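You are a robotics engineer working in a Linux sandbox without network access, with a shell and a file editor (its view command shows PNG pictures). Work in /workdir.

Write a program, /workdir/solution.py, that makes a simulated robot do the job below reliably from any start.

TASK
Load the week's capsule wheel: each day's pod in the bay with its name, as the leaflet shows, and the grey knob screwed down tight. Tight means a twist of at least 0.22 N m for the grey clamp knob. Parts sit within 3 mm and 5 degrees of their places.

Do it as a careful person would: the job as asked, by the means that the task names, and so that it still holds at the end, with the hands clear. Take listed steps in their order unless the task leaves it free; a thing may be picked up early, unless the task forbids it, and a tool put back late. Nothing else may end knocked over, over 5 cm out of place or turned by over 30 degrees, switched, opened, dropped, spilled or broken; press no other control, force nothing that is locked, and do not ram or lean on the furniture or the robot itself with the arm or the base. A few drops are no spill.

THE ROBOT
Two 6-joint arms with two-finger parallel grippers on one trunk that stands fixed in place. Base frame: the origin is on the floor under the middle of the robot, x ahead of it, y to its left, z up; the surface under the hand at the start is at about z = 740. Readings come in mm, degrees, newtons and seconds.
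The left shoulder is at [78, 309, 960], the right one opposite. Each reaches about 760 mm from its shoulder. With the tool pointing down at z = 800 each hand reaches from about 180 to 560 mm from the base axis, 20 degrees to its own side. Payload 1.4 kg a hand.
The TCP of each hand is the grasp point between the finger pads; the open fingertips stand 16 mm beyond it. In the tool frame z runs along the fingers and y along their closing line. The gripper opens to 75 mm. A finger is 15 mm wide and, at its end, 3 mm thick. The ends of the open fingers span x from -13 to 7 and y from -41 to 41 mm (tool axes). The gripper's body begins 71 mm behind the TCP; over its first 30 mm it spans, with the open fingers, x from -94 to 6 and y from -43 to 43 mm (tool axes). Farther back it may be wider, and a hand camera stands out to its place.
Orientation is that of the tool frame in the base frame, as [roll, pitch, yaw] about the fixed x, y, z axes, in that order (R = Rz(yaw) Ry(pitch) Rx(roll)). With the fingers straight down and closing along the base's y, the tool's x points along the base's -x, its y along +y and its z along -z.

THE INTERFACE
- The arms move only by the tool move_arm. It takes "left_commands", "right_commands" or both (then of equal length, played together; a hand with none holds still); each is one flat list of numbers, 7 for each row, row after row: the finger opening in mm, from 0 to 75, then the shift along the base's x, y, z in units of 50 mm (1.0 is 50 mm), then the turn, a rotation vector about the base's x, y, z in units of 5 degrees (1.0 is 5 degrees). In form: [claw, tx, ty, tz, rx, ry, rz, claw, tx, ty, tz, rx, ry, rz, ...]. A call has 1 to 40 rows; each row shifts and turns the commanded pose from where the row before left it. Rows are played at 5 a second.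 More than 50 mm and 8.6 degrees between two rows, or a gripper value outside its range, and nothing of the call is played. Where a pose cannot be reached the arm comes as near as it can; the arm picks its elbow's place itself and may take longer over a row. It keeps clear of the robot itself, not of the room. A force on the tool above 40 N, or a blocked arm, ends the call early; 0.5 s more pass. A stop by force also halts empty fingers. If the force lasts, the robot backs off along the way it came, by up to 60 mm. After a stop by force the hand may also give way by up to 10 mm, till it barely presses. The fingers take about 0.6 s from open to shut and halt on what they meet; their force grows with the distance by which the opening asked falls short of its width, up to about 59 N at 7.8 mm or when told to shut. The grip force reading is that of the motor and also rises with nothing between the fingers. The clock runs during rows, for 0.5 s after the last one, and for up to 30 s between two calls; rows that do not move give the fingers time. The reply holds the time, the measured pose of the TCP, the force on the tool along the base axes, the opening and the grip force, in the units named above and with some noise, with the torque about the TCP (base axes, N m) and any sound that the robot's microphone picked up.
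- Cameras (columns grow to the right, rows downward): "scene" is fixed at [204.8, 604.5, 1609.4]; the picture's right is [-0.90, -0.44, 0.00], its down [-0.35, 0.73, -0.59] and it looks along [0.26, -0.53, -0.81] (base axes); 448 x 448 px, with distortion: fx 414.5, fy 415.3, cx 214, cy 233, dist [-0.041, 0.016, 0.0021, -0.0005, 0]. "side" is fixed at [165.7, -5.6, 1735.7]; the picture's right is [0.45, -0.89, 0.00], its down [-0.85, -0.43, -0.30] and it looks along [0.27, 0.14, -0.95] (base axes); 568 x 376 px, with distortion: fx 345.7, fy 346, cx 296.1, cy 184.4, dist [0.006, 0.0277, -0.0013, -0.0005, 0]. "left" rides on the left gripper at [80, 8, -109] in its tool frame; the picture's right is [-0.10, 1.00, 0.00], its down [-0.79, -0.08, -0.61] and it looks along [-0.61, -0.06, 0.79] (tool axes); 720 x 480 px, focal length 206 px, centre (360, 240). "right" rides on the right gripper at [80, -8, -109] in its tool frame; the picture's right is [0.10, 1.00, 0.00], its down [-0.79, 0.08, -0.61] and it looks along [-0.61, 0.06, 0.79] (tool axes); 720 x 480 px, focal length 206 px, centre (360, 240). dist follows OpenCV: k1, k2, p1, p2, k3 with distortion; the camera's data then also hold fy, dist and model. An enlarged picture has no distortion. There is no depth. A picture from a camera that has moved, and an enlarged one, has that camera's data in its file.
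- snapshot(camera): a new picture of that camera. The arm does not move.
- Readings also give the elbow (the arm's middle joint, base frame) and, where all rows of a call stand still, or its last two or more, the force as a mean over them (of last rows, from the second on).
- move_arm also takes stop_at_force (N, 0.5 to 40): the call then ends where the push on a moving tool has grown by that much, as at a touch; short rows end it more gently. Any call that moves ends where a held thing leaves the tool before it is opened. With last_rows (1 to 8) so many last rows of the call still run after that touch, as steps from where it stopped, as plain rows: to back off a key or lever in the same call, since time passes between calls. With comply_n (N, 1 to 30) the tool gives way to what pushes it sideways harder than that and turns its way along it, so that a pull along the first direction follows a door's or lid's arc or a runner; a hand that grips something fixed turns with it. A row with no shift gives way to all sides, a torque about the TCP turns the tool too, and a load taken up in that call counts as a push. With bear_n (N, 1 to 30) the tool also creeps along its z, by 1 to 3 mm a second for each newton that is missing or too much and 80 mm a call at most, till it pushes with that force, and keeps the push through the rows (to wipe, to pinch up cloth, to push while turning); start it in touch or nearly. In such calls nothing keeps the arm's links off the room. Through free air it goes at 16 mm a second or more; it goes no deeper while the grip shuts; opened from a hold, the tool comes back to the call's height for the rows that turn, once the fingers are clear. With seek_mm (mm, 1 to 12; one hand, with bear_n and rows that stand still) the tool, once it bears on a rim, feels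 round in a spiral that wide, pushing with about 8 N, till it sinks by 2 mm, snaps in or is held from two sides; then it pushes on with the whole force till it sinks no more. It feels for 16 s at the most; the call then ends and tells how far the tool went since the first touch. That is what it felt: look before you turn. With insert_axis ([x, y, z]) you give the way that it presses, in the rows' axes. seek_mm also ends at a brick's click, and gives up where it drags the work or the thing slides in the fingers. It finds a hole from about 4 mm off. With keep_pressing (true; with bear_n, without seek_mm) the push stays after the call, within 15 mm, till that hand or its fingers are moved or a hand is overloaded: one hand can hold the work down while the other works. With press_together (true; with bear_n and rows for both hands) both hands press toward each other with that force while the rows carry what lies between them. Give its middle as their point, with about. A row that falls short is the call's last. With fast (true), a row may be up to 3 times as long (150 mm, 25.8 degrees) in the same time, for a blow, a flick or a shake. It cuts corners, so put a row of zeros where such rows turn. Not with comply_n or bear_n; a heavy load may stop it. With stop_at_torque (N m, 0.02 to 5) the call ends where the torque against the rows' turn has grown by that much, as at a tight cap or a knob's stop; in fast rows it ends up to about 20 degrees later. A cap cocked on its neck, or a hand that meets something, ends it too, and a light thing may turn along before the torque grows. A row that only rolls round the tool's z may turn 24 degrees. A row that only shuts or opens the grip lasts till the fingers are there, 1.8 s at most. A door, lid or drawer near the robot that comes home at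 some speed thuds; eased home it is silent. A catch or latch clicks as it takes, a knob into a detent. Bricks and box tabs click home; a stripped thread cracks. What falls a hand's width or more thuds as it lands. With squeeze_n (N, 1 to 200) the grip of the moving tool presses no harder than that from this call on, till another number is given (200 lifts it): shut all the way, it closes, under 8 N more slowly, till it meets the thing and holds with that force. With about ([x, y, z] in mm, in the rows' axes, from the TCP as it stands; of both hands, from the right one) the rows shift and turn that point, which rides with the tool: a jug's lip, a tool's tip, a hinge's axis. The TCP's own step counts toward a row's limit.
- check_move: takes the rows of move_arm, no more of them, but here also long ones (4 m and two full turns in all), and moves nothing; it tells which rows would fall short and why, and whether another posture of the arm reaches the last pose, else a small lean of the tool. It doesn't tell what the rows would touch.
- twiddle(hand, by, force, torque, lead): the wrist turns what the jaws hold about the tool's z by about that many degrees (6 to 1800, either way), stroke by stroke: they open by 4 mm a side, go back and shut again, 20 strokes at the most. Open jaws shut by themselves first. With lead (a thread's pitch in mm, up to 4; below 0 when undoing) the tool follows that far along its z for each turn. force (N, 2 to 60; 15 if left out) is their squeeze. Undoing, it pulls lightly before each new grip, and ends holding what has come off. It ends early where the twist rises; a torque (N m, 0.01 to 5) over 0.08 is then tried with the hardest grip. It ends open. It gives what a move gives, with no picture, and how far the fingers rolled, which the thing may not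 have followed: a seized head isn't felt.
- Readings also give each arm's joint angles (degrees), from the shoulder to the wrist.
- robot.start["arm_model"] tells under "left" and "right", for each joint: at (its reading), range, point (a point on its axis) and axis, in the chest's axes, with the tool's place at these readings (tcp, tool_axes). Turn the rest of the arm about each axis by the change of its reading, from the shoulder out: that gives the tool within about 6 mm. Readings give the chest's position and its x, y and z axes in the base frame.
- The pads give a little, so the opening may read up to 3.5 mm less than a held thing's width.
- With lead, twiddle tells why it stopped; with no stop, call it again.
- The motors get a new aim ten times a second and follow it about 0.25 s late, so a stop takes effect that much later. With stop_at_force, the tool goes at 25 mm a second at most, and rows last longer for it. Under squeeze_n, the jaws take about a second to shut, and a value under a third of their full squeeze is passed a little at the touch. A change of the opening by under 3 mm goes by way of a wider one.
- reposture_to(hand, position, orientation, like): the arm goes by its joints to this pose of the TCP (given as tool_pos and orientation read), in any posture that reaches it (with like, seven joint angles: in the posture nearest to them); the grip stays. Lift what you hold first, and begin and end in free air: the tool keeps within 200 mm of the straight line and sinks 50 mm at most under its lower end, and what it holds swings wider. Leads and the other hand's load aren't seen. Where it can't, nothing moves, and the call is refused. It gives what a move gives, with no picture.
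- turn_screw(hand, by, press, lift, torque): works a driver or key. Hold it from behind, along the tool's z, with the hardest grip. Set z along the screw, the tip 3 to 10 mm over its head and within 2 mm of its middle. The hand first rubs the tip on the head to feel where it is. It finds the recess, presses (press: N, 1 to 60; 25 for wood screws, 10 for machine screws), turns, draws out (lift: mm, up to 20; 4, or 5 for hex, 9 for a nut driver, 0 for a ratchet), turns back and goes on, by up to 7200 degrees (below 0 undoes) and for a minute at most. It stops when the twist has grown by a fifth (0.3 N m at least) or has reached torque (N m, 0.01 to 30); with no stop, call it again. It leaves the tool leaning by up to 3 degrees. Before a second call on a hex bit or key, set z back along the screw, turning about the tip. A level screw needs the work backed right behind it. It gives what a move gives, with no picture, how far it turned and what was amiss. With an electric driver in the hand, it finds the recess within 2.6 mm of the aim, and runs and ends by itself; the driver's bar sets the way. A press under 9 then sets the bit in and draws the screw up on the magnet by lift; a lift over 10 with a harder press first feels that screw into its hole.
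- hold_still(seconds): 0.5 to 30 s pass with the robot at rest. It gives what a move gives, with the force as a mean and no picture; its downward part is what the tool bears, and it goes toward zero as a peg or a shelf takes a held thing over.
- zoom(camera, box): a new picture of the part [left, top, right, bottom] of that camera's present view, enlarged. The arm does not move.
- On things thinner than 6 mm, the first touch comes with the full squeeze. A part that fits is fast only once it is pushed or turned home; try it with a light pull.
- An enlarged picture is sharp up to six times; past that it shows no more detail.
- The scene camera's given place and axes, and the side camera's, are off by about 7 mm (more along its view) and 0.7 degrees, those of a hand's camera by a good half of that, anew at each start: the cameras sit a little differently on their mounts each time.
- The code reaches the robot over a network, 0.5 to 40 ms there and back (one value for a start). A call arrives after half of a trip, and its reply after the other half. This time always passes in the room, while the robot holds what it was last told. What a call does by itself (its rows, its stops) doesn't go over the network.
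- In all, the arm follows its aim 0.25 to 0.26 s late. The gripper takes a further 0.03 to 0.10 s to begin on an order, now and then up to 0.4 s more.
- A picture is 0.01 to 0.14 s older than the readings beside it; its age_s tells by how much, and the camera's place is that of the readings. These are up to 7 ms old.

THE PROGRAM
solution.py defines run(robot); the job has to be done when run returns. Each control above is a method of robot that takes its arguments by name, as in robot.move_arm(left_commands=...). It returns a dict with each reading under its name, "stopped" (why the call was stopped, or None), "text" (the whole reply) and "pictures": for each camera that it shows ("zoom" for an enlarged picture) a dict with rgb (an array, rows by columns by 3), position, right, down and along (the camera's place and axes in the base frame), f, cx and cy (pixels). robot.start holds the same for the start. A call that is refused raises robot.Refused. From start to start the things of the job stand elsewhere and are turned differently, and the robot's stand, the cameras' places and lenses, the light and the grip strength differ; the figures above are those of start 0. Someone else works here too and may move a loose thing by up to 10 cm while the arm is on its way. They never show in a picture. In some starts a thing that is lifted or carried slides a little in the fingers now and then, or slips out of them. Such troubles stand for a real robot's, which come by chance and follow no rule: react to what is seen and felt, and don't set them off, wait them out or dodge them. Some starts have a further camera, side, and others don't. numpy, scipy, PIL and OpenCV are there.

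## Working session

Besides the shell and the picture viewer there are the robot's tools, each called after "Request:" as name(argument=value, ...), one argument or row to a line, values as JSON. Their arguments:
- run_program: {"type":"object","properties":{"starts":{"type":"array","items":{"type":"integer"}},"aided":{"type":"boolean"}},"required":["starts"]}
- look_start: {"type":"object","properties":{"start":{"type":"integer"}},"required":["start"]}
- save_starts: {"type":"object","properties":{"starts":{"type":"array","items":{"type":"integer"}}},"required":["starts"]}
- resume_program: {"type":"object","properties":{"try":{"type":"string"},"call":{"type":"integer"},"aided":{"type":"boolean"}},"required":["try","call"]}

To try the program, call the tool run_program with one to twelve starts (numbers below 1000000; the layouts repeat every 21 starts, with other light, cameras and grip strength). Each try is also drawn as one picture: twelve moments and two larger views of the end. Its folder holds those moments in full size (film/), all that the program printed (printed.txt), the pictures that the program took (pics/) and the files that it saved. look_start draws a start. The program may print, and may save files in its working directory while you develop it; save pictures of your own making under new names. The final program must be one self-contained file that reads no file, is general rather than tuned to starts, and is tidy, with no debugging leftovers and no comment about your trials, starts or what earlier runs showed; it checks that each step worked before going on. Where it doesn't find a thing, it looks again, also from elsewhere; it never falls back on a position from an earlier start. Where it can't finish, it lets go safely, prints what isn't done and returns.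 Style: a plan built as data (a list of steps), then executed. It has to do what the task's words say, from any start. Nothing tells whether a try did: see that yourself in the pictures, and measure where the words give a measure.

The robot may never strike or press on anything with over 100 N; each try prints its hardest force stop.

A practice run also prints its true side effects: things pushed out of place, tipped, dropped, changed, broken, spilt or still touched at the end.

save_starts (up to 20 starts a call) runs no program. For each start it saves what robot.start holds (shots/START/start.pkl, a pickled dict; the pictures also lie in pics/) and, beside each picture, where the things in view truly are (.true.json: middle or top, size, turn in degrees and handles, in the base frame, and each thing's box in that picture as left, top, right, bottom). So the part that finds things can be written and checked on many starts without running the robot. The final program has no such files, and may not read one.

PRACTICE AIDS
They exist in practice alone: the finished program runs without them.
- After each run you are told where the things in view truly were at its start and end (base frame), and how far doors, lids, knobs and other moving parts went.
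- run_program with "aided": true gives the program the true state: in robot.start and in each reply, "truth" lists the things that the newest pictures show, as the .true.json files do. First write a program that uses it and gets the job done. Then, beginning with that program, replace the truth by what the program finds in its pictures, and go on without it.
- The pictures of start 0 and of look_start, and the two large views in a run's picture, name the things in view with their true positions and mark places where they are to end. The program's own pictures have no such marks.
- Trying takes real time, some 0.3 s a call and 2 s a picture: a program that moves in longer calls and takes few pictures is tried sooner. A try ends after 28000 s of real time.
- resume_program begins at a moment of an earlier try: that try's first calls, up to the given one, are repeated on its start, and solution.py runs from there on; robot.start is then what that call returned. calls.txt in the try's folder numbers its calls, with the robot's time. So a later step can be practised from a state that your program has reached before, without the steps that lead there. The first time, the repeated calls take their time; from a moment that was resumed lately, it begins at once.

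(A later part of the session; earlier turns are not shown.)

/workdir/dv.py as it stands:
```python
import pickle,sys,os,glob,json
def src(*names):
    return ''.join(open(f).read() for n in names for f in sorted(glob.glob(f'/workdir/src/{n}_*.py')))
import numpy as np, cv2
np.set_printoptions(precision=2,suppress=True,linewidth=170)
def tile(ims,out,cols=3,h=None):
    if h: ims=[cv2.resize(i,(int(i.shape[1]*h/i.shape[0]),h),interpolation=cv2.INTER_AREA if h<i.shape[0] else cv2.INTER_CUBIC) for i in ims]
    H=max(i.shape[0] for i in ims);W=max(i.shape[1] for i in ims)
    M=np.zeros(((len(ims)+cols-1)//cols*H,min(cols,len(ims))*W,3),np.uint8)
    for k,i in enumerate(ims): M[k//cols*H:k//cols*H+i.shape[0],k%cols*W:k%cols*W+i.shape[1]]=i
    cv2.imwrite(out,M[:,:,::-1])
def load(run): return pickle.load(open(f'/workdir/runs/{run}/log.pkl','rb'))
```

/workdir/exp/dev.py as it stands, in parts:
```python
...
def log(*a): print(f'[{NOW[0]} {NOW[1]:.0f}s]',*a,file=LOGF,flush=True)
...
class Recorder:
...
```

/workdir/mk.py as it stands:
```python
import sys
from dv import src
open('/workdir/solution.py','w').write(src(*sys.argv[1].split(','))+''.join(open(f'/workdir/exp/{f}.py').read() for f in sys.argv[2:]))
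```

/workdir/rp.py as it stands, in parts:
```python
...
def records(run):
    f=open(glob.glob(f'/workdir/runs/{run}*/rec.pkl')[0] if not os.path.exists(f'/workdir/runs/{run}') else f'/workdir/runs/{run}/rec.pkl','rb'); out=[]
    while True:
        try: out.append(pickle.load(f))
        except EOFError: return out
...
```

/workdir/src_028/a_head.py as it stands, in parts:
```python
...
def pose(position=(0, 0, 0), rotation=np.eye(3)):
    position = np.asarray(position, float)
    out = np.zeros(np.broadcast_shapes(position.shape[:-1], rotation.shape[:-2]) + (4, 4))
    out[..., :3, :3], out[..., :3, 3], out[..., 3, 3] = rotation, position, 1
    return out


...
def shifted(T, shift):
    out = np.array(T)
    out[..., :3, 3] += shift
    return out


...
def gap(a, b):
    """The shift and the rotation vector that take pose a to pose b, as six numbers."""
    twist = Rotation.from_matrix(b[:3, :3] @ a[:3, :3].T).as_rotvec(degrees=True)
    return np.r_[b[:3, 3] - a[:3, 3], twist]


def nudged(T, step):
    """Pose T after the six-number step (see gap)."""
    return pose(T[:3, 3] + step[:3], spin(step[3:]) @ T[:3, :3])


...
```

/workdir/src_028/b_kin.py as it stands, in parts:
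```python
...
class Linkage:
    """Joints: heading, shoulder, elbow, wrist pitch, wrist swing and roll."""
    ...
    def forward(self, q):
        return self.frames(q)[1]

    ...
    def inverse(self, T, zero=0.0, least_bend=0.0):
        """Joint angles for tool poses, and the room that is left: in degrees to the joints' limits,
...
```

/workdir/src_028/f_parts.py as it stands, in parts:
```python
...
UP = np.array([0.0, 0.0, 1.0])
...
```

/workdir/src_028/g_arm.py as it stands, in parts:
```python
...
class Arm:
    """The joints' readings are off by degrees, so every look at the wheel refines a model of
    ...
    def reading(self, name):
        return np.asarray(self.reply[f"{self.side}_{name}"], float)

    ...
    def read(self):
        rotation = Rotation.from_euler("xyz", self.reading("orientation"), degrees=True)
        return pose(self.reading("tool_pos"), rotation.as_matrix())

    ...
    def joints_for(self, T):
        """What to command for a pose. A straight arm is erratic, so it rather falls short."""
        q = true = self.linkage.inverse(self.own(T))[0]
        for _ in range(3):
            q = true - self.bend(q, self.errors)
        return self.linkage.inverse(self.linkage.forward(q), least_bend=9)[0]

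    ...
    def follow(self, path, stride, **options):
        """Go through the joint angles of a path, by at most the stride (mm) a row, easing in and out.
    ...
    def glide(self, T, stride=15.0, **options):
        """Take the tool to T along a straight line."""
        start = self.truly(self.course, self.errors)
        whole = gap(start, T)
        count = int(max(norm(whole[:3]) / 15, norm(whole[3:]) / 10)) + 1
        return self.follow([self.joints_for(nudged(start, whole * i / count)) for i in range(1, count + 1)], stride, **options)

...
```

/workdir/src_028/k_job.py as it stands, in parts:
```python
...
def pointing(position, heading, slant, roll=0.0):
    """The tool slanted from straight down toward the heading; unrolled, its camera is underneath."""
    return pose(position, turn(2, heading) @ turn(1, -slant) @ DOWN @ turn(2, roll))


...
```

```bash
cd /workdir; cat exp/e20.py; ls runs/028_start72/ runs/028_start63; grep -n "saved" runs/028_start72/log.txt | tail -3;  grep -n "saved" runs/028_start63/log.txt | tail -3; grep -n "saved" runs/028_start50/log.txt | tail -3; cat src/f_parts.py
```

```text
def run(robot):
    job=restore(robot,'/workdir/runs/025_start0/state_453.pkl')
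    arm=job.arms[0]
    def truth():
        r=robot.snapshot(camera='scene')
        t=r.get('truth') or []
        t=t.get('things',[]) if isinstance(t,dict) else t
        return [(x.get('centre'),x.get('yaw')) for x in t if 'wheel' in x.get('name','')]
    first=True
    for slant,span,press in ((30,140,24),(30,100,8),(22,95,24),(30,100,24)):
        mid=-20+heading_of(motion(arm.errors[arm.BASE]))
        grip=pointing((Knob.TOP-3)*UP,0,slant)@pose(-PAD); start,end=mid+span/2,mid-span/2
        at_start=lambda height: pose(height*UP,turn(2,start))
        arm.claw=SWING_OPENING
        if not first: arm.glide(shifted(arm.pose,30*UP),10)
        first=False
        job.travel(arm,at_start(job.scene.knob.pose[2,3]+30)@grip)
        for i in range(4):
            height=job.knob_height(arm)
            log('>> ',slant,span,press,i,truth(),np.round(arm.errors[arm.BASE],1),round(height,1))
            if norm(gap(arm.pose,at_start(height)@grip)[:3])>4: arm.approach(at_start(height)@grip,20*UP)
            arm.set_claw(0)
            taken=inv(at_start(height))@arm.pose
            job.stroke(arm,taken,start,end,height-press,stop_at_torque=0.3)
            arm.relax(); arm.set_claw(SWING_OPENING)
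            reached=end+heading_of(arm.pose@inv(pose(rotation=turn(2,end))@grip))
            job.stroke(arm,grip,reached,start,height+1)
        height=job.knob_height(arm)
        log('>> ',slant,span,press,'end',truth(),np.round(arm.errors[arm.BASE],1),round(height,1))
runs/028_start63:
calls.txt
film
film.png
log.txt
pics
printed.txt
rec.pkl
solution.py
state_116.pkl
state_132.pkl
state_181.pkl
state_197.pkl
state_20.pkl
state_217.pkl
state_233.pkl
state_273.pkl
state_293.pkl
state_309.pkl
state_328.pkl
state_344.pkl
state_362.pkl
state_383.pkl
state_399.pkl
state_430.pkl
state_77.pkl
state_93.pkl

runs/028_start72/:
calls.txt
film
film.png
log.txt
pics
printed.txt
rec.pkl
solution.py
state_109.pkl
state_128.pkl
state_178.pkl
state_194.pkl
state_20.pkl
state_240.pkl
state_253.pkl
state_273.pkl
state_289.pkl
state_308.pkl
state_330.pkl
state_370.pkl
state_391.pkl
state_407.pkl
state_426.pkl
state_43.pkl
state_59.pkl
state_694.pkl
552:[407 483s] saved
573:[426 508s] saved
851:[694 946s] saved
524:[383 426s] saved
549:[399 446s] saved
582:[430 487s] saved
609:[462 542s] saved
634:[478 563s] saved
655:[497 590s] saved
# ---------------------------------------------------------------- the gripper (tool frame)

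PAD = np.array([-3.0, 0.0, 8.0])  # the middle of the part of a finger that grips
WIDE, NARROW = 75.0, 10.0  # openings; narrow fingers hide less of the table
FINGER_SECTIONS = ((16, -7, 2.5), (-13, -31, 7.5), (-62, -73, 28))  # z, back edge's x, thickness
FINGER_FRONT = 6.5
HOUSING = box((-94, -62, -105), (8, 62, -62))


def finger_solids(opening):
    return [Solid([(x, side * (opening / 2 + y), z) for z, back, thickness in sections
                   for x in (back, FINGER_FRONT) for y in (0, thickness)])
            for side in (1, -1) for sections in (FINGER_SECTIONS[:2], FINGER_SECTIONS[1:])]


def gripper_cloud(opening, camera):
    """Points on the fingers, the housing, the wrist and the camera, for clearance checks."""
    levels, backs, thicknesses = np.array(FINGER_SECTIONS[::-1]).T
    points = []
    for z in (16, 9, 2, -6, -14, -24, -36, -49, -62):
        back, thickness = np.interp(z, levels, backs), np.interp(z, levels, thicknesses)
        points += [(x, side * (opening / 2 + y), z) for x in np.linspace(back, FINGER_FRONT, 4)
                   for side in (1, -1) for y in (0, thickness)]
    points += itertools.product((-94, -60, -26, 8), (-62, -20, 20, 62), (-64, -100))
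    wrist = [ring(36, z, 8) + (-44, 0, 0) for z in (-130, -170)]
    lens = apply(camera, list(itertools.product((-12, 0, 12), (-12, 0, 12), (-23, -11, 1))))
    stalk = along(np.array([0, 0, -120.0]), lens.mean(0), 12)
    return np.vstack([points, *wrist, lens, stalk])


def finger_edges(opening):
    """The fingers' outline as the hand's camera sees it."""
    outline = (((6.3, 2.3, 15), (6.3, 7.5, -14), 1, 1.3), ((6.3, 7.5, -14), (6.3, 23.4, -51), 1, 2),
               ((6.3, 0, 15), (-6.7, 0, 15), -1, 1.5), ((-6.7, 0, 15), (-39.9, 1.3, -25), -1, 2))
    parts = []
    for side in (1, -1):
        place = lambda point: (np.array(point) + (0, opening / 2, 0)) * (1, side, 1)
        for start, end, facing, spacing in outline:
            start, end = place(start), place(end)
            parts.append(Edges(along(start, end, spacing, 3), unit(end - start), (0, side * facing, 0), LIGHTER))
        parts.append(Edges(along(place((5.9, 0, 15)), place((5.9, 2.3, 15)), 0.4, 0.5),
                           (0, 1, 0), (0, 0, 1), LIGHTER))
    return Edges.join(parts)


# ---------------------------------------------------------------- the wheel and its board
# The wheel's frame is the world frame: its origin is on the board under the stud, and
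# Monday's bay, marked by two red dots, lies along -x. The week runs clockwise from there.

UP = np.array([0.0, 0.0, 1.0])
BAY_ANGLE = 360 / 7
WHEEL_RADIUS, BAY_FLOOR, WALL_TOP, POD_TOP, STUD_TOP = 100.0, 14.0, 22.0, 42.0, 56.0
BOARD_LOW, BOARD_HIGH, TABLE = np.array([-110, -315]), np.array([210, 315]), -12.0
TABLE_HEIGHT = 740.0  # over the floor
POST = [cylinder(9, 0, 38, 8), cylinder(4.2, 0, STUD_TOP, 8)]
WHEEL = [cylinder(WHEEL_RADIUS + 1, 0, BAY_FLOOR), Solid(np.r_[ring(84, 0, 7), ring(84, WALL_TOP, 7)]), *POST]
SURFACES = [box((-1000, -1500, -100), (1000, 1500, TABLE)), box((*BOARD_LOW, TABLE), (*BOARD_HIGH, 0))]
ROUND_STUD = cylinder(12, 0, STUD_TOP + 1, 8)  # wide enough not to slip through a cloud of points
PIN = cylinder(5, 0, 6, 6).moved(pose((70, 170, 0)))
LEAFLET = Solid([(x, y, z) for y in (-330, 330) for x, z in ((222, TABLE), (700, TABLE), (400, 330))])
RED_DOTS = np.array([turn(2, 180 + angle) @ (89.5, 0, BAY_FLOOR) for angle in (-16.5, 16.5)])


def wall_edges():
    inner, outer = (ring(apothem / np.cos(np.pi / 7), WALL_TOP, 7) for apothem in (29.9, 74))
    parts = []
    for i in range(7):
        for start, end in ((inner[i], inner[i - 1]), (outer[i], outer[i - 1]), (inner[i], outer[i])):
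            tangent = unit(end - start)
            for outward in (np.cross(tangent, UP), np.cross(UP, tangent)):
                parts.append(Edges(along(start, end, 4, 4) + 1.4 * outward, tangent, outward, DARKER))
    return Edges.join(parts)


WALL_EDGES = wall_edges()


def rim_edges(eye):
    outward = ring(1, 0, 140)
    sight = eye - ring(WHEEL_RADIUS, BAY_FLOOR, 140)
    chamfer_hidden = -(sight * outward).sum(-1) > sight[:, 2]
    rim = np.where(chamfer_hidden[:, None], (WHEEL_RADIUS - 2) * outward + BAY_FLOOR * UP,
                   WHEEL_RADIUS * outward + (BAY_FLOOR - 2) * UP)
    return Edges(rim, np.cross(UP, outward), outward, DARKER)


def wheel_edges(solids, eye):
    """The wheel's edges that are in sight past these solids, which ride with it while it is fitted."""
    edges = Edges.join([WALL_EDGES, rim_edges(eye)])
    return edges[~np.any([solid.hides(eye, edges.points, 1.5) for solid in POST + solids], axis=0)]


# ---------------------------------------------------------------- the loose parts

class Grips:
    """Ways to hold a part: the tool's pose in the part's frame, the width held, and a cost."""

    def __init__(self, poses, widths, costs):
        self.poses, self.widths, self.costs = np.array(poses), np.array(widths), np.array(costs)

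    @classmethod
    def around(cls, families):
        """For each closing line, the hand coming from every side, either way round."""
        grips = []
        for closing, zero, width, cost, pad_at in families:
            for sign, pitch in itertools.product((1, -1), range(0, 360, 5)):
                approach = spin(pitch * np.array(closing)) @ zero
                across = sign * np.array(closing)
                rotation = np.column_stack([np.cross(across, approach), across, approach])
                grips.append((pose(pad_at(approach) - rotation @ PAD, rotation), width, cost))
        return cls(*zip(*grips))


class Part:
    """A loose thing: where it is, how well it was seen there (1 is well enough), and the grips that failed."""

    def __init__(self):
        self.pose, self.certainty, self.placed, self.bad_picks, self.bad_fits = None, 0.0, False, [], []

    def is_home(self, T, camera):
        """Whether T is in its place, allowing for what the camera misjudges along its line of sight."""
        miss, sight = gap(self.home_near(T), T), (T - camera)[:3, 3]
        miss[:3] -= np.clip(miss[:3] @ sight / (sight @ sight), -0.02, 0.02) * sight
        return norm(miss[:3]) < 3 and norm(miss[3:]) < 5

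    def settle(self, T):
        self.pose, self.placed = self.home_near(T), True


class Pod(Part):
    """Origin in the middle, x toward the long face, z toward the lid with the day's name."""

    HALF, DEPTH = 14.0, 40
    HEEL, LEANS = np.array([-20, 0, -10]), np.array([0, 3, 6, 9, 12])  # into a far bay it goes heel first
    PLAN = np.array([(20, -32.4, 0), (20, 32.4, 0), (-20, 13.15, 0), (-20, -13.15, 0)])
    SIDES = unit(np.roll(PLAN, -1, 0) - PLAN)
    NORMALS = np.cross(SIDES, UP)
    solids = [Solid(np.r_[PLAN + HALF * UP, PLAN - HALF * UP])]
    cloud = np.vstack([along(a, b, 9) + z * UP for a, b in zip(PLAN, np.roll(PLAN, -1, 0)) for z in (-14, 14)])
    radius, prior, least_share = 40.0, known_within((10, 10, 10, 6, 6, 6)), 0.6
    rests = [np.eye(3), turn(0, 180), turn(1, 90), *(turn(1, 90) @ turn(2, s * (90 + BAY_ANGLE / 2)) for s in (1, -1))]

    def __init__(self, day, index, hue, hue_spread, saturation):
        super().__init__()
        self.name, self.hue, self.hue_spread, self.saturation = day + " pod", hue, hue_spread, saturation
        self.goal = pose(rotation=turn(2, 180 - index * BAY_ANGLE)) @ pose((52, 0, BAY_FLOOR + self.HALF))
        self.goals = self.goal @ pose(self.HEEL, turn(1, -self.LEANS)) @ pose(-self.HEEL)

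    def home_near(self, T):
        return self.goal

    @classmethod
    def edges(cls, eye):
        """The outline and the creases of the rounded prism; its body is a little inside its lid."""
        parts = []

        def add(start, end, first, second, rounding, inset, spacing):
            tangent, corner = unit(end - start), (first + second) / (1 + first @ second)
            points = along(start, end, spacing, 2 + rounding) - rounding * corner - inset
            sight = unit(eye - points.mean(0))
            if (first @ sight) * (second @ sight) < 0:
                outward = unit(np.cross(tangent, sight))
                outward *= np.sign(outward @ corner)
                parts.append(Edges(points + rounding * outward, tangent, outward, OUTLINE))
            elif first[2] > 0 and min(first @ sight, second @ sight) > 0.2:
                parts.append(Edges(points + rounding * unit(corner), tangent, second - first, CREASE)[::2])

        for i, (start, normal) in enumerate(zip(cls.PLAN, cls.NORMALS)):
            end, before, lift = cls.PLAN[(i + 1) % 4], cls.NORMALS[i - 1], cls.HALF * UP
            add(start + lift, end + lift, UP, normal, 1.0, 0, 2)
            add(start - lift, end - lift, -UP, normal, 2.3, 0.5 * normal, 2)
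            add(start - 15 * UP, start + 13 * UP, before, normal, 3.2, 0.5 * (before + normal) / (1 + before @ normal), 1.5)
        return Edges.join(parts)


def pod_grips():
    """Across the parallel faces, across lid and base, or across a slanted face and the far corner."""
    high = lambda approach: -approach[2] * (19 - 11 * approach[2] ** 2) * UP
    families = [((1, 0, 0), -UP, Pod.DEPTH, 0.0, lambda approach: high(approach) - 6 * approach * (0, 1, 0)),
                ((0, 0, 1), (1, 0, 0), 28, 0.3, lambda approach: (3, 0, 0) - 11 * approach)]
    for normal, corner in ((Pod.NORMALS[1], Pod.PLAN[0]), (Pod.NORMALS[3], Pod.PLAN[1])):
        middle = 0.94 * corner + 28 * normal
        families.append((normal, -UP, 57, 0.4, lambda approach, at=middle: at + high(approach)))
    return Grips.around(families)


Pod.grips = pod_grips()
WEEK = [  # each day's hue, how far that may stray, and its least saturation
    ("Monday", 3, 14, 0.45), ("Tuesday", 25, 10, 0.52), ("Wednesday", 50, 12, 0.5), ("Thursday", 130, 30, 0.3),
    ("Friday", 218, 14, 0.45), ("Saturday", 272, 24, 0.3), ("Sunday", 330, 19, 0.18)]
FIRST_TURN = 60  # given to the knob before the hand first lets it go


class Knob(Part):
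    """Origin in the middle of the underside; a wide flange below a hub with a threaded hole."""

    FLANGE, HUB, TOP = 4.0, 15.25, 22.0
    LEAD_IN = 7.0  # how far it slides onto the stud before the thread takes
    name, radius, prior = "clamp knob", 40.0, known_within((15, 15, 15, 6, 6, 0.01))
    least_share = 0.45  # of its edges: it is as grey as the board
    solids = [cylinder(40, 0, FLANGE), cylinder(15.5, 0, TOP, 12)]
    cloud = np.r_[ring(40, 0, 24), ring(22, 0, 12), ring(15.5, TOP, 12)]
    rests = [np.eye(3)]
    goals = pose(STUD_TOP * UP, turn(2, range(0, 360, 15)))

    def __init__(self):
        super().__init__()
        self.grips = Grips.around([(turn(2, heading)[1], -UP, 30, 0.0, self.pad_at) for heading in range(0, 180, 15)])

    def home_near(self, T):
        """On the stud, anywhere from the start of the thread down."""
        return pose(np.clip(T[2, 3], POD_TOP - 1.5, STUD_TOP - self.LEAD_IN + 1) * UP, turn(2, heading_of(T)))

    @staticmethod
    def pad_at(approach):
        return (15 - 3 * approach[2]) * UP

    @classmethod
    def edges(cls, eye):
        outward = ring(1, 0, 96)
        tangents, parts = np.cross(UP, outward), []
        for radius, z, stride in ((cls.radius, cls.FLANGE, 1), (cls.HUB, cls.TOP, 2)):
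            points = radius * outward + z * UP
            side_seen = (unit(eye - points) * outward).sum(-1) > 0.15
            parts.append(Edges(points, tangents, outward, np.where(side_seen, DARKER, OUTLINE))[::stride])
        parts[0] = parts[0][~cls.solids[1].hides(eye, parts[0].points, 1)]
        parts.append(Edges(4.1 * outward + cls.TOP * UP, tangents, -outward, DARKER)[::4])
        return Edges.join(parts)
```

View /workdir/runs/028_start72/film.png

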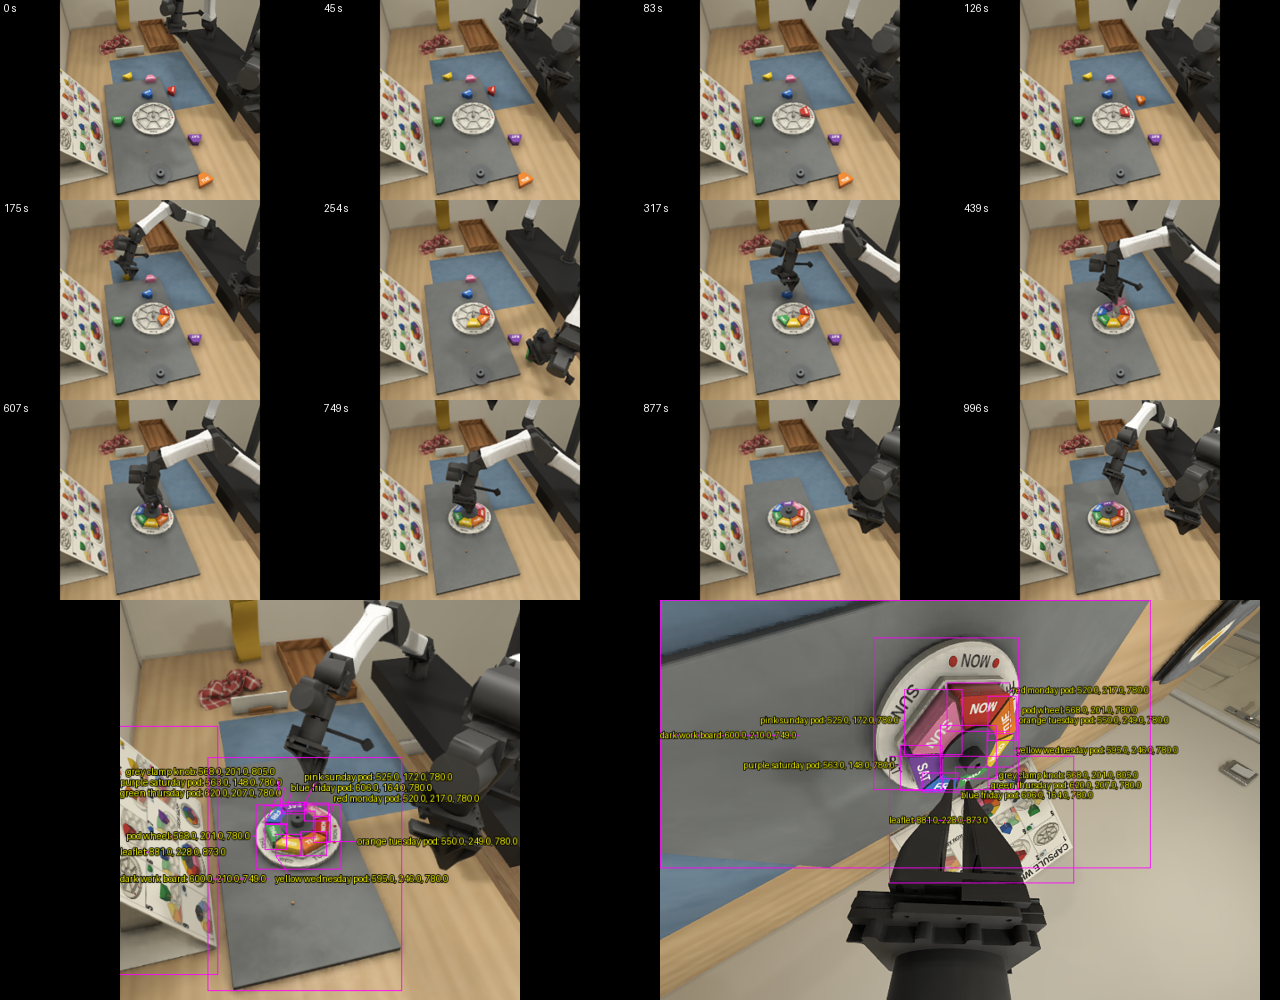

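```bash
cd /workdir; awk '/> inspect clamped/{f=1} f' runs/028_start72/log.txt | cut -c1-170; tail -12 runs/028_start72/calls.txt | cut -c1-250; cat src/b_kin.py
```

```text
[662 862s] > inspect clamped
[662 862s] > overlook left 0 120
[663 863s]    trim [ 0.7  0.3 -1.2  0.3 -0.1  0.1]
[663 863s]    travel left [-40.8  -4.2 132.8] h-174.1 t160.0 -> None 
[664 863s]    learn left fit1.00/143 [ 1.1  1.4  0.1 -0.1  0.  -0.9]
[664 863s]    check_bays left  [Mon,Tue,Wed,Thu,Fri,Sat,Sun] -> [Mon,Sat] 
[664 863s] > overlook right 0 120
[665 866s]    trim [-0.5  0.5  2.2  0.1 -0.2  0. ]
[665 866s]    travel left [-253.1  246.5  268. ] h179.3 t160.0 -> None 
[666 872s]    trim [-2.2  1.6 -1.3  0.2 -0.2  0.3]
[666 872s]    travel right [-59.  -61.  104.9] h-134.0 t135.0 -> None 
[667 872s] > overlook left 60 120
[668 877s]    trim [ 0.   1.5 -1.4  0.1  0.1  0. ]
[668 877s]    travel right [-276.3 -640.6  268. ] h178.3 t160.0 -> None 
[669 880s]    trim [-1.6 -1.2  2.   0.   0.2 -0.2]
[669 880s]    travel left [-40.8  -4.5 132.8] h124.8 t160.0 -> None 
[670 880s]    learn left fit0.99/117 [ 0.6 -1.5 -0.5  0.  -0.  -0.7]
[670 880s]    check_bays left  [Tue,Wed,Thu,Fri,Sun] -> [Wed,Thu] 
[670 880s] > overlook right 60 120
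[671 883s]    trim [-2.  -2.8 -0.2  0.1  0.1  0.1]
[671 883s]    travel left [-253.1  246.5  268. ] h179.3 t160.0 -> None 
[672 888s]    trim [-1.1  1.  -1.   0.3 -0.2 -0.1]
[672 888s]    travel right [-53.6 -55.5 111.9] h159.8 t140.0 -> None 
[673 888s] > overlook left -60 120
[674 894s]    trim [ 1.9 -2.6 -0.5 -0.2 -0.1 -0.2]
[674 894s]    travel right [-276.3 -640.6  268. ] h178.3 t160.0 -> None 
[675 897s]    trim [ 0.9  0.2 -2.6 -0.  -0.1 -0.1]
[675 897s]    travel left [-40.8  -4.6 132.8] h-112.0 t160.0 -> None 
[676 897s]    learn left fit1.00/124 [ 0.  -1.9 -0.2 -0.2  0.  -0.5]
[676 897s]    check_bays left  [Tue,Fri,Sun] -> [Fri,Sun] 
[676 897s] > overlook right -60 120
[677 900s]    trim [ 2.3 -2.7 -0.  -0.1  0.1 -0.1]
[677 900s]    travel left [-253.1  246.5  268. ] h179.3 t160.0 -> None 
[678 906s]    trim [ 0.9 -1.7  4.4  0.1 -0.1  0.2]
[678 906s]    travel right [-53.6 -55.5 111.9] h-67.9 t140.0 -> None 
[679 906s]    learn right fit0.68/85 [18.8 -9.9 -0.2 -0.2 -0.2 -2.9]
[679 906s]    check_bays right  [Tue] -> [] 
[679 906s]    review [Mon,Tue,Wed,Thu,Fri,Sat,Sun] -> False 
[679 906s] SETBACK in inspect not every pod could be seen
[679 906s] > recover
[679 906s] > inspect clamped
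[679 906s] > overlook right 0 120
[680 909s]    trim [ 0.9 -0.7 -1.5 -0.1 -0.   0.2]
[680 909s]    travel right [-57.8 -62.1 104.9] h-133.0 t135.0 -> None 
[681 909s]    learn right fit0.71/91 [ 0.9 -1.  -0.2  0.   0.1 -5.7]
[681 909s]    check_bays right  [Mon,Tue,Wed,Thu,Fri,Sat,Sun] -> [Sun] 
[681 909s] UNSEATED Sunday pod
[681 909s] > overlook left 0 120
[682 914s]    trim [ 0.3  1.5 -1.   0.2 -0.  -0.1]
[682 914s]    travel right [-276.3 -640.6  268. ] h178.3 t160.0 -> None 
[683 918s]    trim [-0.7  0.8 -1.6 -0.2  0.2 -0.3]
[683 918s]    travel left [-40.8  -4.7 132.8] h-173.4 t160.0 -> None 
[684 918s]    learn left fit0.99/141 [ 0.2 -0.  -0.3 -0.   0.1 -0.3]
[684 918s]    check_bays left  [Mon,Tue,Wed,Thu,Fri,Sat,Sun] -> [Mon,Sat] 
[684 918s] > overlook right 60 120
[685 921s]    trim [ 2.3 -1.   2.8  0.   0.   0.1]
[685 921s]    travel left [-253.1  246.5  268. ] h179.3 t160.0 -> None 
[686 926s]    trim [-1.3 -1.   0.5 -0.1  0.2  0.2]
[686 926s]    travel right [-50.  -58.8 111.9] h163.5 t140.0 -> None 
[687 926s] > overlook left 60 120
[688 932s]    trim [ 1.5 -0.  -0.8 -0.2  0.   0.1]
[688 932s]    travel right [-276.3 -640.6  268. ] h178.3 t160.0 -> None 
[689 935s]    trim [-0.3 -0.7 -1.9  0.   0.  -0.2]
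[689 935s]    travel left [-40.8  -4.8 132.8] h125.1 t160.0 -> None 
[690 935s]    learn left fit0.98/116 [ 0.4  0.1  0.1  0.1 -0.1 -0.3]
[690 935s]    check_bays left  [Tue,Wed,Thu,Fri,Sun] -> [Wed,Thu] 
[690 935s] > overlook right -60 120
[691 938s]    trim [-0.5  3.7 -0.1  0.1 -0.2  0.3]
[691 938s]    travel left [-253.1  246.5  268. ] h179.3 t160.0 -> None 
[692 943s]    trim [1.3 0.9 0.9 0.  0.2 0.3]
[692 943s]    travel right [-50.  -58.8 111.9] h-64.2 t140.0 -> None 
[693 943s]    learn right fit0.97/131 [ -0.5   0.4   0.3  -0.1  -0.1 -12.6]
[693 943s]    check_bays right  [Tue,Fri,Sun] -> [Fri] 
[693 943s] > overlook left -60 120
[694 946s] STOPPED SHORT (out of reach)
[694 946s] SETBACK in travel the hand fell short
[694 946s] > recover
[694 946s] > seat Sun
[694 946s] saved
[694 946s] > overlook left 0 120
[695 950s]    trim [ 7.2 -0.9 -0.   0.4 -1.9  0.7]
[695 950s]    travel left [-40.8  -4.8 132.8] h-173.3 t160.0 -> None 
[696 950s]    learn left fit1.00/143 [-0.1 -1.1 -0.3 -0.   0.1 -0.4]
[696 950s]    check_bays left  [Sun] -> [] 
[696 950s] > overlook right 0 120
[697 953s]    trim [-2.6 -0.9 -4.6  0.2  0.2  0. ]
[697 953s]    travel left [-253.1  246.5  268. ] h179.3 t160.0 -> None 
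[698 956s]    trim [ 0.3 -1.4 -2.3 -0.1  0.4 -0. ]
[698 956s]    travel right [-39.4 -75.1 104.9] h-117.7 t135.0 -> None 
[699 956s]    learn right fit0.95/124 [ 0.9 -0.5 -0.2 -0.   0.1 -0. ]
[699 956s]    check_bays right  [Sun] -> [Sun] 
[699 956s]    review [Sun] -> True 
[699 956s] > inspect open
[699 956s] > overlook right 0 120
[700 957s]    trim [-0.4 -0.8 -2.2 -0.1  0.3  0.1]
[700 957s]    travel right [-39.5 -75.1 104.9] h-117.7 t135.0 -> None 
[701 957s]    learn right fit0.93/122 [-0.  -0.1 -0.1 -0.   0.1  0.1]
[701 957s]    check_bays right  [Mon,Tue,Wed,Thu,Fri,Sat,Sun] -> [Sun] 
[701 957s] > overlook left 0 120
[702 960s]    trim [ 2.3 11.  -3.2  1.3 -0.1  1.1]
[702 960s]    travel left [-40.8  -4.8 132.8] h-173.3 t160.0 -> None 
[703 960s]    learn left fit0.92/131 [ 0.4 -1.4  0.1 -0.2  0.  -0.2]
[703 960s]    check_bays left  [Mon,Tue,Wed,Thu,Fri,Sat] -> [Mon,Sat] 
[703 960s] > overlook right 60 120
[704 964s]    trim [ 0.4 -2.4 -4.4 -0.3  0.3 -0.2]
[704 964s]    travel left [-253.1  246.5  268. ] h179.3 t160.0 -> None 
[705 967s]    trim [ 0.4 -0.   0.2 -0.1 -0.1 -0.2]
[705 967s]    travel right [-36.  -68.2 111.9] h176.1 t140.0 -> None 
[706 967s]    learn right fit0.91/120 [-0.7  0.4 -0.1  0.   0.2  0.1]
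[706 967s]    check_bays right  [Tue,Wed,Thu,Fri] -> [Tue] 
[706 967s] > overlook left 60 120
[707 970s]    trim [ 8.4 15.3 10.8  1.6 -2.3  2.7]
[707 970s]    travel left [-40.8  -4.8 132.8] h125.2 t160.0 -> None 
[708 970s]    learn left fit0.98/127 [-0.3 -2.1 -0.9 -0.2  0.1 -0.3]
[708 970s]    check_bays left  [Wed,Thu,Fri] -> [Wed,Thu,Fri] 
[708 970s]    review [Mon,Tue,Wed,Thu,Fri,Sat,Sun] -> True 
[708 970s] > inspect clamped
[708 970s] > overlook left 0 120
[709 973s]    trim [-11.7 -18.6 -12.9  -2.7  -0.6  -2.8]
[709 973s]    travel left [-40.8  -4.8 132.8] h-173.2 t160.0 -> None 
[710 973s]    learn left fit0.96/128 [-0.2  4.2  0.5 -0.   0.   0.4]
[710 973s]    check_bays left  [Mon,Tue,Wed,Thu,Fri,Sat,Sun] -> [Mon,Wed,Sat,Sun] 
[710 973s] > overlook right 0 120
[711 977s]    trim [ 0.7 -1.4 -2.4 -0.1  0.   0. ]
[711 977s]    travel left [-253.1  246.5  268. ] h179.3 t160.0 -> None 
[712 980s]    trim [-1.  -0.6 -2.4 -0.2  0.4 -0.1]
[712 980s]    travel right [-39.6 -75.  104.9] h-117.8 t135.0 -> None 
[713 980s]    learn right fit0.95/125 [-1.9  0.9  0.  -0.1 -0.   0.2]
[713 980s]    check_bays right  [Tue,Thu,Fri] -> [] 
[713 980s] > overlook left 60 120
[714 983s]    trim [16.9 42.1 14.6  4.1 -4.   5.2]
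[714 983s]    travel left [-40.8  -4.8 132.8] h125.3 t160.0 -> None 
[715 983s]    learn left fit0.92/135 [-0.6 -6.6 -1.3 -0.4  0.2 -0.9]
[715 983s]    check_bays left  [Tue,Thu,Fri] -> [Tue,Thu] 
[715 983s] > overlook right 60 120
[716 986s]    trim [-14.5 -42.  -11.6  -5.8  -2.4  -4.7]
[716 986s]    travel left [-253.1  246.5  268. ] h179.3 t160.0 -> None 
[717 989s]    trim [ 1.   0.4  0.8 -0.1 -0.  -0.1]
[717 989s]    travel right [-36.  -68.2 111.9] h176.0 t140.0 -> None 
[718 989s]    learn right fit0.86/115 [ 1.4 -0.6 -0.   0.   0.1  0.1]
[718 989s]    check_bays right  [Fri] -> [] 
[718 989s] > overlook left -60 120
[719 992s]    trim [-6.3  4.3 -4.8  0.3  0.9 -0.3]
[719 992s]    travel left [-40.8  -4.9 132.8] h-111.7 t160.0 -> None 
[720 992s]    learn left fit0.81/95 [ 0.9  4.6  1.4  0.  -0.4  0.5]
[720 992s]    check_bays left  [Fri] -> [Fri] 
[720 992s]    review [Mon,Tue,Wed,Thu,Fri,Sat,Sun] -> True 
[721 996s]    trim [ 1.3  3.2 -2.   0.4 -0.  -0.1]
[721 996s]    travel left [-253.1  246.5  268. ] h179.3 t160.0 -> None 
[721 996s] cpu 56
710 973.1 s zoom
711 976.7 s move_arm
712 979.6 s move_arm
713 979.7 s zoom
714 983.0 s move_arm
715 983.0 s zoom
716 986.1 s move_arm
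717 989.1 s move_arm
718 989.1 s zoom
719 992.5 s move_arm
720 992.6 s zoom
721 996.0 s move_arm
# ---------------------------------------------------------------- the arm's kinematics

class Linkage:
    """Joints: heading, shoulder, elbow, wrist pitch, wrist swing and roll."""

    def __init__(self, model, chest):
        point, at = np.array(model["point"]), np.array(model["at"])
        axis, tool_axes = np.array(model["axis"]), np.array(model["tool_axes"])
        self.base = np.r_[point[0, :2], point[1, 2]] + chest
        self.offset = norm(point[1, :2] - point[0, :2])
        self.upper, self.fore = norm(point[3] - point[1]), norm(point[4] - point[3])
        bend = np.arccos((point[3] - point[1]) @ (point[4] - point[3]) / self.upper / self.fore)
        self.crank = at[3] - np.degrees(bend)
        wrist = point[5] + axis[5] * ((point[6] - point[5]) @ axis[5])
        self.neck = norm(wrist - point[4])
        self.tool = tool_axes @ (np.array(model["tcp"]) - wrist)
        limits = np.array(model["range"])[[0, 1, 3, 4, 5, 6]]
        limits[0] = -110, 110
        limits[4] -= limits[4].mean()
        self.limits = limits

    def frames(self, q):
        """The shoulder, elbow, wrist pitch and wrist centre points, and the tool's pose."""
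        q = np.asarray(q, float)
        heading = turn(2, q[..., 0])
        pitch = q[..., 1] + q[..., 2] + q[..., 3]
        points = [self.base + self.offset * heading[..., 0]]
        for length, angle in ((self.upper, q[..., 1]), (self.fore, q[..., 1] + q[..., 2] - self.crank),
                              (self.neck, pitch)):
            points.append(points[-1] + length * (heading @ turn(1, angle))[..., 2])
        rotation = heading @ turn(1, pitch) @ turn(0, q[..., 4]) @ turn(2, q[..., 5])
        return points, pose(points[-1] + rotation @ self.tool, rotation)

    def forward(self, q):
        return self.frames(q)[1]

    def levers(self, q):
        """The lever of the hand's weight about each joint, in units of 100 mm."""
        heights = apply(self.forward(q + np.r_[np.zeros((1, 6)), np.eye(6)]), [(-40, 0, -110)])[:, 0, 2]
        return np.degrees(heights[0] - heights[1:]) / 100

    def inverse(self, T, zero=0.0, least_bend=0.0):
        """Joint angles for tool poses, and the room that is left: in degrees to the joints' limits,
        or in mm to a nearly straight arm."""
        wrist = T[..., :3, 3] - T[..., :3, :3] @ self.tool - self.base
        heading = np.degrees(np.arctan2(wrist[..., 1], wrist[..., 0]))
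        M = turn(2, -heading) @ T[..., :3, :3]
        pitch = np.arctan2(M[..., 0, 2], M[..., 2, 2]) % (2 * np.pi)
        swing = -np.arcsin(np.clip(M[..., 1, 2], -1, 1))
        roll = np.arctan2(M[..., 1, 0], M[..., 1, 1])
        out = norm(wrist[..., :2]) - self.offset - self.neck * np.sin(pitch)
        up = wrist[..., 2] - self.neck * np.cos(pitch)
        span = np.hypot(out, up)
        cosine = (span ** 2 - self.upper ** 2 - self.fore ** 2) / (2 * self.upper * self.fore)
        bend = np.arccos(np.clip(cosine, -1, np.cos(np.radians(least_bend))))
        shoulder = np.arctan2(out, up) - np.arctan2(self.fore * np.sin(bend),
                                                    self.upper + self.fore * np.cos(bend))
        elbow = bend + np.radians(self.crank)
        q = np.degrees(np.stack([np.radians(heading), shoulder, elbow, pitch - shoulder - elbow,
                                 swing, roll], -1)) - zero
        room = np.minimum(q - self.limits[:, 0], self.limits[:, 1] - q).min(-1)
        return q, np.minimum(room, self.upper + self.fore - span - 2)
```

```bash
cd /workdir; cat t17.py; python t17.py runs/028_start72 'range(680,722)' 2>&1 | cut -c1-220
```

```text
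from rp import *
rec=records(sys.argv[1])
for n in eval(sys.argv[2]):
    k=rec[n]
    if k[0]=='move_arm':
        r=k[2]; s='left' if 'left_commands' in k[1] else 'right'
        print(n,s,len(k[1][s+'_commands'])//7,np.array(r[s+'_tool_pos']),np.array(r[s+'_orientation']),np.array(r[s+'_joint angles']),'F',np.array(r[s+'_contact_force']),r['stopped'])
        extra=[l for l in r['text'].split('\n') if not any(w in l for w in('tool_pos','orientation','contact_force','moment','grip_width','finger_force','joint angles','elbow','chest','clock'))]
        if len(sys.argv)>3: print(extra)
Traceback (most recent call last):
  File "/workdir/t17.py", line 2, in <module>
    rec=records(sys.argv[1])
  File "/workdir/rp.py", line 7, in records
    f=open(glob.glob(f'/workdir/runs/{run}*/rec.pkl')[0] if not os.path.exists(f'/workdir/runs/{run}') else f'/workdir/runs/{run}/rec.pkl','rb'); out=[]
           ~~~~~~~~~~~~~~~~~~~~~~~~~~~~~~~~~~~~~~~~~~^^^
IndexError: list index out of range
```

```bash
cd /workdir; cat rp.py; cat src/a_head.py | sed -n 1,84p; cat ed.py
```

```text
from dv import *
OFFLINE=True
exec(src(*'abcefghijklm')); exec(open('/workdir/exp/dev.py').read())
def big(r):
    r=dict(r); r['pictures']={k:dict(v,rgb=cv2.imdecode(v['rgb'],1)) for k,v in r.get('pictures',{}).items()}; return r
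def records(run):
    f=open(glob.glob(f'/workdir/runs/{run}*/rec.pkl')[0] if not os.path.exists(f'/workdir/runs/{run}') else f'/workdir/runs/{run}/rec.pkl','rb'); out=[]
    while True:
        try: out.append(pickle.load(f))
        except EOFError: return out
class End(BaseException): pass
class Replay:
    Refused=KeyError
    def __init__(s,rec,stop=None): s.rec=rec; s.i=0; s.start=big(rec[0][2]); s.stop=stop or len(rec); s.last=0
    def segment(s):
        j=s.last+1
        while j<len(s.rec) and s.rec[j][0] in('zoom','snapshot'): yield j; j+=1
    def give(s,j):
        s.i=j; NOW[:]=j,s.rec[j][2].get('clock',0)
        if j>=s.stop: raise End
        return big(s.rec[j][2])
    def snapshot(s,camera):
        js=[j for j in s.segment() if s.rec[j][0]=='snapshot' and s.rec[j][1]['camera']==camera]
        if not js: js=[j for j in range(s.last,0,-1) if s.rec[j][0]=='snapshot' and s.rec[j][1]['camera']==camera]; print('(old snapshot)')
        return s.give(next((j for j in js if j>s.i),js[0]))
    def zoom(s,camera,box):
        js=[j for j in s.segment() if s.rec[j][0]=='zoom' and s.rec[j][1]['camera']==camera]
        d=lambda j:np.abs(np.array(s.rec[j][1]['box'])-box).max()/(box[2]-box[0])
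        j=min(js,key=lambda j:d(j)+.01*(j<=s.i)) if js else None
        if j is not None and d(j)<.25: return s.give(j)
        print('(made-up zoom)'); r=s.snapshot(camera); p=dict(r['pictures'][camera]); k=720/(box[2]-box[0])
        p['rgb']=cv2.warpAffine(p['rgb'],np.array([[k,0,-k*box[0]+(k-1)/2],[0,k,-k*box[1]+(k-1)/2]]),(720,480),flags=cv2.INTER_CUBIC); p['f']*=k; p['cx']=(p['cx']-box[0])*k; p['cy']=(p['cy']-box[1])*k
        return dict(r,pictures={'zoom':p})
    def __getattr__(s,name):
        def call(**k):
            j=max([s.last,*s.segment()])+1
            if j>=len(s.rec): raise End
            s.last=j; return s.give(j)
        return call
FITS=[]
exec(open("/workdir/exp/traces.py").read()) if 0 else None
_fit=fit_edges
def fit_edges(view,guess,edges_of,blockers,*a):
    f=_fit(view,guess,edges_of,blockers,*a); FITS.append((NOW[0],view,f,edges_of,blockers,guess)); del FITS[:-60]; return f
def drawn(n,view,f,edges_of,blockers,guess=None):
    im=view.rgb.astype(np.uint8).copy(); E=edges_of(inv(f.pose)[:3,3]).seen(view,f.pose,blockers)
    for u in view.pixels(apply(f.pose,E.points)): cv2.circle(im,tuple(int(round(a*16)) for a in u),20,(0,255,255),-1,cv2.LINE_AA,4)
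    cv2.putText(im,f'{n} {f.share:.2f}/{f.count}',(8,30),0,1,(255,0,255),2); return im
def sheet(first=0,last=1e9,cols=3,h=320):
    best={}
    for e in FITS:
        if first<=e[0]<=last and (e[0] not in best or e[2].share>=best[e[0]][2].share): best[e[0]]=e
    tile([drawn(*e) for e in best.values()],'/workdir/v/a.png',cols,h)
def pics(rec,ns,cols=3,h=320): tile([list(big(rec[n][2])['pictures'].values())[0]['rgb'] for n in ns],'/workdir/v/a.png',cols,h)
import collections
import contextlib
import functools
import itertools

import cv2
import numpy as np
from scipy.ndimage import gaussian_filter1d
from scipy.spatial import ConvexHull
from scipy.spatial.transform import Rotation


# ---------------------------------------------------------------- poses (4 x 4, mm, degrees)

def turn(axis, degrees):
    """Rotation matrices about a coordinate axis (0, 1 or 2), for one angle or an array."""
    angle = np.radians(np.asarray(degrees, float))
    i, j = (axis + 1) % 3, (axis + 2) % 3
    out = np.zeros(angle.shape + (3, 3))
    out[..., axis, axis] = 1
    out[..., i, i] = out[..., j, j] = np.cos(angle)
    out[..., j, i] = np.sin(angle)
    out[..., i, j] = -np.sin(angle)
    return out


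def pose(position=(0, 0, 0), rotation=np.eye(3)):
    position = np.asarray(position, float)
    out = np.zeros(np.broadcast_shapes(position.shape[:-1], rotation.shape[:-2]) + (4, 4))
    out[..., :3, :3], out[..., :3, 3], out[..., 3, 3] = rotation, position, 1
    return out


def inv(T):
    back = np.swapaxes(T[..., :3, :3], -1, -2)
    return pose(-(back @ T[..., :3, 3:])[..., 0], back)


def apply(T, points):
    return np.asarray(points, float) @ np.swapaxes(T[..., :3, :3], -1, -2) + (
        T[:3, 3] if T.ndim == 2 else T[..., None, :3, 3])


def shifted(T, shift):
    out = np.array(T)
    out[..., :3, 3] += shift
    return out


def spin(vector):
    return Rotation.from_rotvec(vector, degrees=True).as_matrix()


def gap(a, b):
    """The shift and the rotation vector that take pose a to pose b, as six numbers."""
    twist = Rotation.from_matrix(b[:3, :3] @ a[:3, :3].T).as_rotvec(degrees=True)
    return np.r_[b[:3, 3] - a[:3, 3], twist]


def nudged(T, step):
    """Pose T after the six-number step (see gap)."""
    return pose(T[:3, 3] + step[:3], spin(step[3:]) @ T[:3, :3])


def motion(step):
    return nudged(np.eye(4), step)


def norm(vector):
    return np.linalg.norm(vector, axis=-1)


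def unit(vector):
    return vector / np.maximum(norm(vector), 1e-9)[..., None]


def tilt_of(T):
    return np.degrees(np.arccos(np.clip(T[..., 2, 2], -1, 1)))


def heading_of(T):
    return np.degrees(np.arctan2(T[..., 1, 0], T[..., 0, 0]))


def sub(f,a,b):
    s=open(f).read(); assert s.count(a)==1,(f,a,s.count(a)); open(f,'w').write(s.replace(a,b))
def cut(f,a,b,new):
    s=open(f).read(); i=s.index(a); j=s.index(b,i) if b else len(s); open(f,'w').write(s[:i]+new+s[j:])
A='src/g_arm.py'; H='src/h_plan.py'; J='src/j_scene.py'; K='src/k_job.py'; L='src/l_steps.py'; F='src/f_parts.py'; I='src/i_find.py'; M='src/m_run.py'; E='src/e_track.py'
```

```bash
cd /workdir; cat > t25.py <<'E'
from rp import *
np.set_printoptions(precision=2,suppress=True)
rows=[]
for run in sys.argv[1:]:
    rec=records(run); st=rec[0][2]
    L=Linkage(st['arm_model']['left'],np.array(st['chest position']))
    rd=lambda r: pose(r['left_tool_pos'],Rotation.from_euler('xyz',r['left_orientation'],degrees=True).as_matrix())
    aim=rd(st); prev=None
    for n,(name,k,r) in enumerate(rec):
        if name!='move_arm' or 'left_commands' not in k: continue
        R=np.array(k['left_commands']).reshape(-1,7)
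        for row in R: aim=nudged(aim,np.r_[row[1:4]*50,row[4:]*5])
        T=rd(r)
        if r['stopped'] or 'out of reach' in r['text']: aim=T; prev=None; continue
        q=L.inverse(T)[0]; qa=L.inverse(aim)[0]
        Jm=np.array([gap(L.forward(q),L.forward(q+0.01*e)) for e in np.eye(6)]).T/0.01   # mm/deg, deg/deg
        W=np.r_[np.array(r['left_contact_force'])/1000*180/np.pi,r['left_moment']]
        tau=-Jm.T@W
        cur=(qa-q,tau,q)
        if prev is not None and np.abs(q-prev[2]).max()<8: rows.append(np.r_[cur[0]-prev[0],cur[1]-prev[1]])
        prev=cur
D=np.array(rows); print(D.shape)
for j in range(6):
    x,y=D[:,j],D[:,6+j]; ok=np.abs(x)<8
    for _ in range(4):
        k=(x[ok]@y[ok])/(x[ok]@x[ok]); res=y-k*x; ok=np.abs(res)<2.5*res[ok].std()
    print(j,'k N m/rad',round(k*180/np.pi,1),'res',res[ok].std().round(3),'sd x',x[ok].std().round(2),'sd y',y[ok].std().round(2),ok.sum())
E
python t25.py 028_start72 028_start63; python t25.py 028_start50;  python t25.py 028_start23
```

```text
(464, 12)
0 k N m/rad 37.8 res 0.421 sd x 0.17 sd y 0.44 453
1 k N m/rad 59.3 res 1.108 sd x 0.9 sd y 1.47 454
2 k N m/rad 4.3 res 1.788 sd x 0.69 sd y 1.79 450
3 k N m/rad 10.4 res 1.345 sd x 0.89 sd y 1.35 443
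4 k N m/rad 2.3 res 0.148 sd x 0.35 sd y 0.15 449
5 k N m/rad 7.1 res 0.119 sd x 0.51 sd y 0.13 415
(278, 12)
0 k N m/rad 29.3 res 0.371 sd x 0.18 sd y 0.38 265
1 k N m/rad 39.0 res 1.152 sd x 0.87 sd y 1.3 271
2 k N m/rad 34.2 res 1.61 sd x 0.67 sd y 1.66 266
3 k N m/rad 11.2 res 1.206 sd x 0.78 sd y 1.22 254
4 k N m/rad -3.9 res 0.138 sd x 0.34 sd y 0.14 273
5 k N m/rad 10.1 res 0.117 sd x 0.52 sd y 0.15 245
(302, 12)
0 k N m/rad 18.5 res 0.345 sd x 0.17 sd y 0.35 297
1 k N m/rad 72.6 res 0.869 sd x 0.71 sd y 1.25 288
2 k N m/rad 32.0 res 1.521 sd x 0.61 sd y 1.56 288
3 k N m/rad -3.2 res 1.111 sd x 0.89 sd y 1.11 285
4 k N m/rad 1.2 res 0.135 sd x 0.26 sd y 0.13 295
5 k N m/rad 5.8 res 0.129 sd x 0.42 sd y 0.14 275
```

```bash
cd /workdir; cat > exp/e21.py <<'E'

def run(robot):
    arm=Arm(Recorder(robot),'left'); arm.claw=0
    np.set_printoptions(precision=2)
    out=[]
    for x,heading,slant in ((300,0,0),(330,0,30),(360,0,50),(300,70,30),(300,-70,30)):
        T=arm.base@pointing((x,280,790),heading,slant)
        arm.follow([arm.joints_for(shifted(T,60*UP)),arm.joints_for(T)],30,still=2)
        for d in (25,35,45,55,65,75,65,55,45,35):
            why=arm.glide(shifted(T,-d*UP),5,still=3)
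            qa=arm.linkage.inverse(arm.aim)[0]
            log(x,heading,slant,d,qa-arm.joints,arm.read[:3,3],arm.reading('contact_force'),arm.reading('moment'),why)
            out.append((x,heading,slant,d,qa,arm.joints,arm.reading('contact_force'),arm.reading('moment')))
        arm.glide(shifted(T,60*UP))
    pickle.dump((out,robot.start['arm_model'],robot.start['chest position']),open('press.pkl','wb'))
E
python mk.py a,b,c,e,f,g,h,i,j,k,l,m dev traces e21
```

```text
(no output)
```

Request:
run_program(
  starts=[72],
  aided=true,
)

```text
start 72: the program ran to its end; ended at 119 s after 60 calls; force stops 18, the hardest at 49 N; side effects: none; picture: runs/029_start72/film.png
truly, at the start (base frame, mm): red monday pod middle [409.0, 38.0, 754.0], turned -114.0 degrees; orange tuesday pod middle [439.0, 550.0, 754.0], turned -168.0 degrees; yellow wednesday pod middle [615.0, -140.0, 754.0], turned 24.0 degrees; green thursday pod middle [714.0, 198.0, 766.0], turned -9.0 degrees; blue friday pod middle [538.0, 50.0, 766.0], turned 21.0 degrees; purple saturday pod middle [404.0, 374.0, 754.0], turned -14.0 degrees; pink sunday pod middle [498.0, -81.0, 766.0], turned 175.0 degrees; grey clamp knob middle [590.0, 492.0, 763.0], turned -128.0 degrees; divider middle [565.0, -400.0, 774.0], turned 0.0 degrees; slotted block middle [565.0, -400.0, 750.0], turned 0.0 degrees
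truly, at the end (base frame, mm): red monday pod middle [409.0, 38.0, 754.0], turned -114.0 degrees; orange tuesday pod middle [439.0, 550.0, 754.0], turned -168.0 degrees; yellow wednesday pod middle [615.0, -140.0, 754.0], turned 24.0 degrees; green thursday pod middle [714.0, 198.0, 766.0], turned -9.0 degrees; blue friday pod middle [538.0, 50.0, 766.0], turned 21.0 degrees; purple saturday pod middle [404.0, 374.0, 754.0], turned -14.0 degrees; pink sunday pod middle [498.0, -81.0, 766.0], turned 175.0 degrees; grey clamp knob middle [590.0, 492.0, 763.0], turned -128.0 degrees; pod wheel middle [550.0, 210.0, 780.0], turned -90.0 degrees; dark work board middle [600.0, 210.0, 749.0], turned -90.0 degrees; divider middle [565.0, -400.0, 774.0], turned 0.0 degrees; slotted block middle [565.0, -400.0, 750.0], turned 0.0 degrees
```

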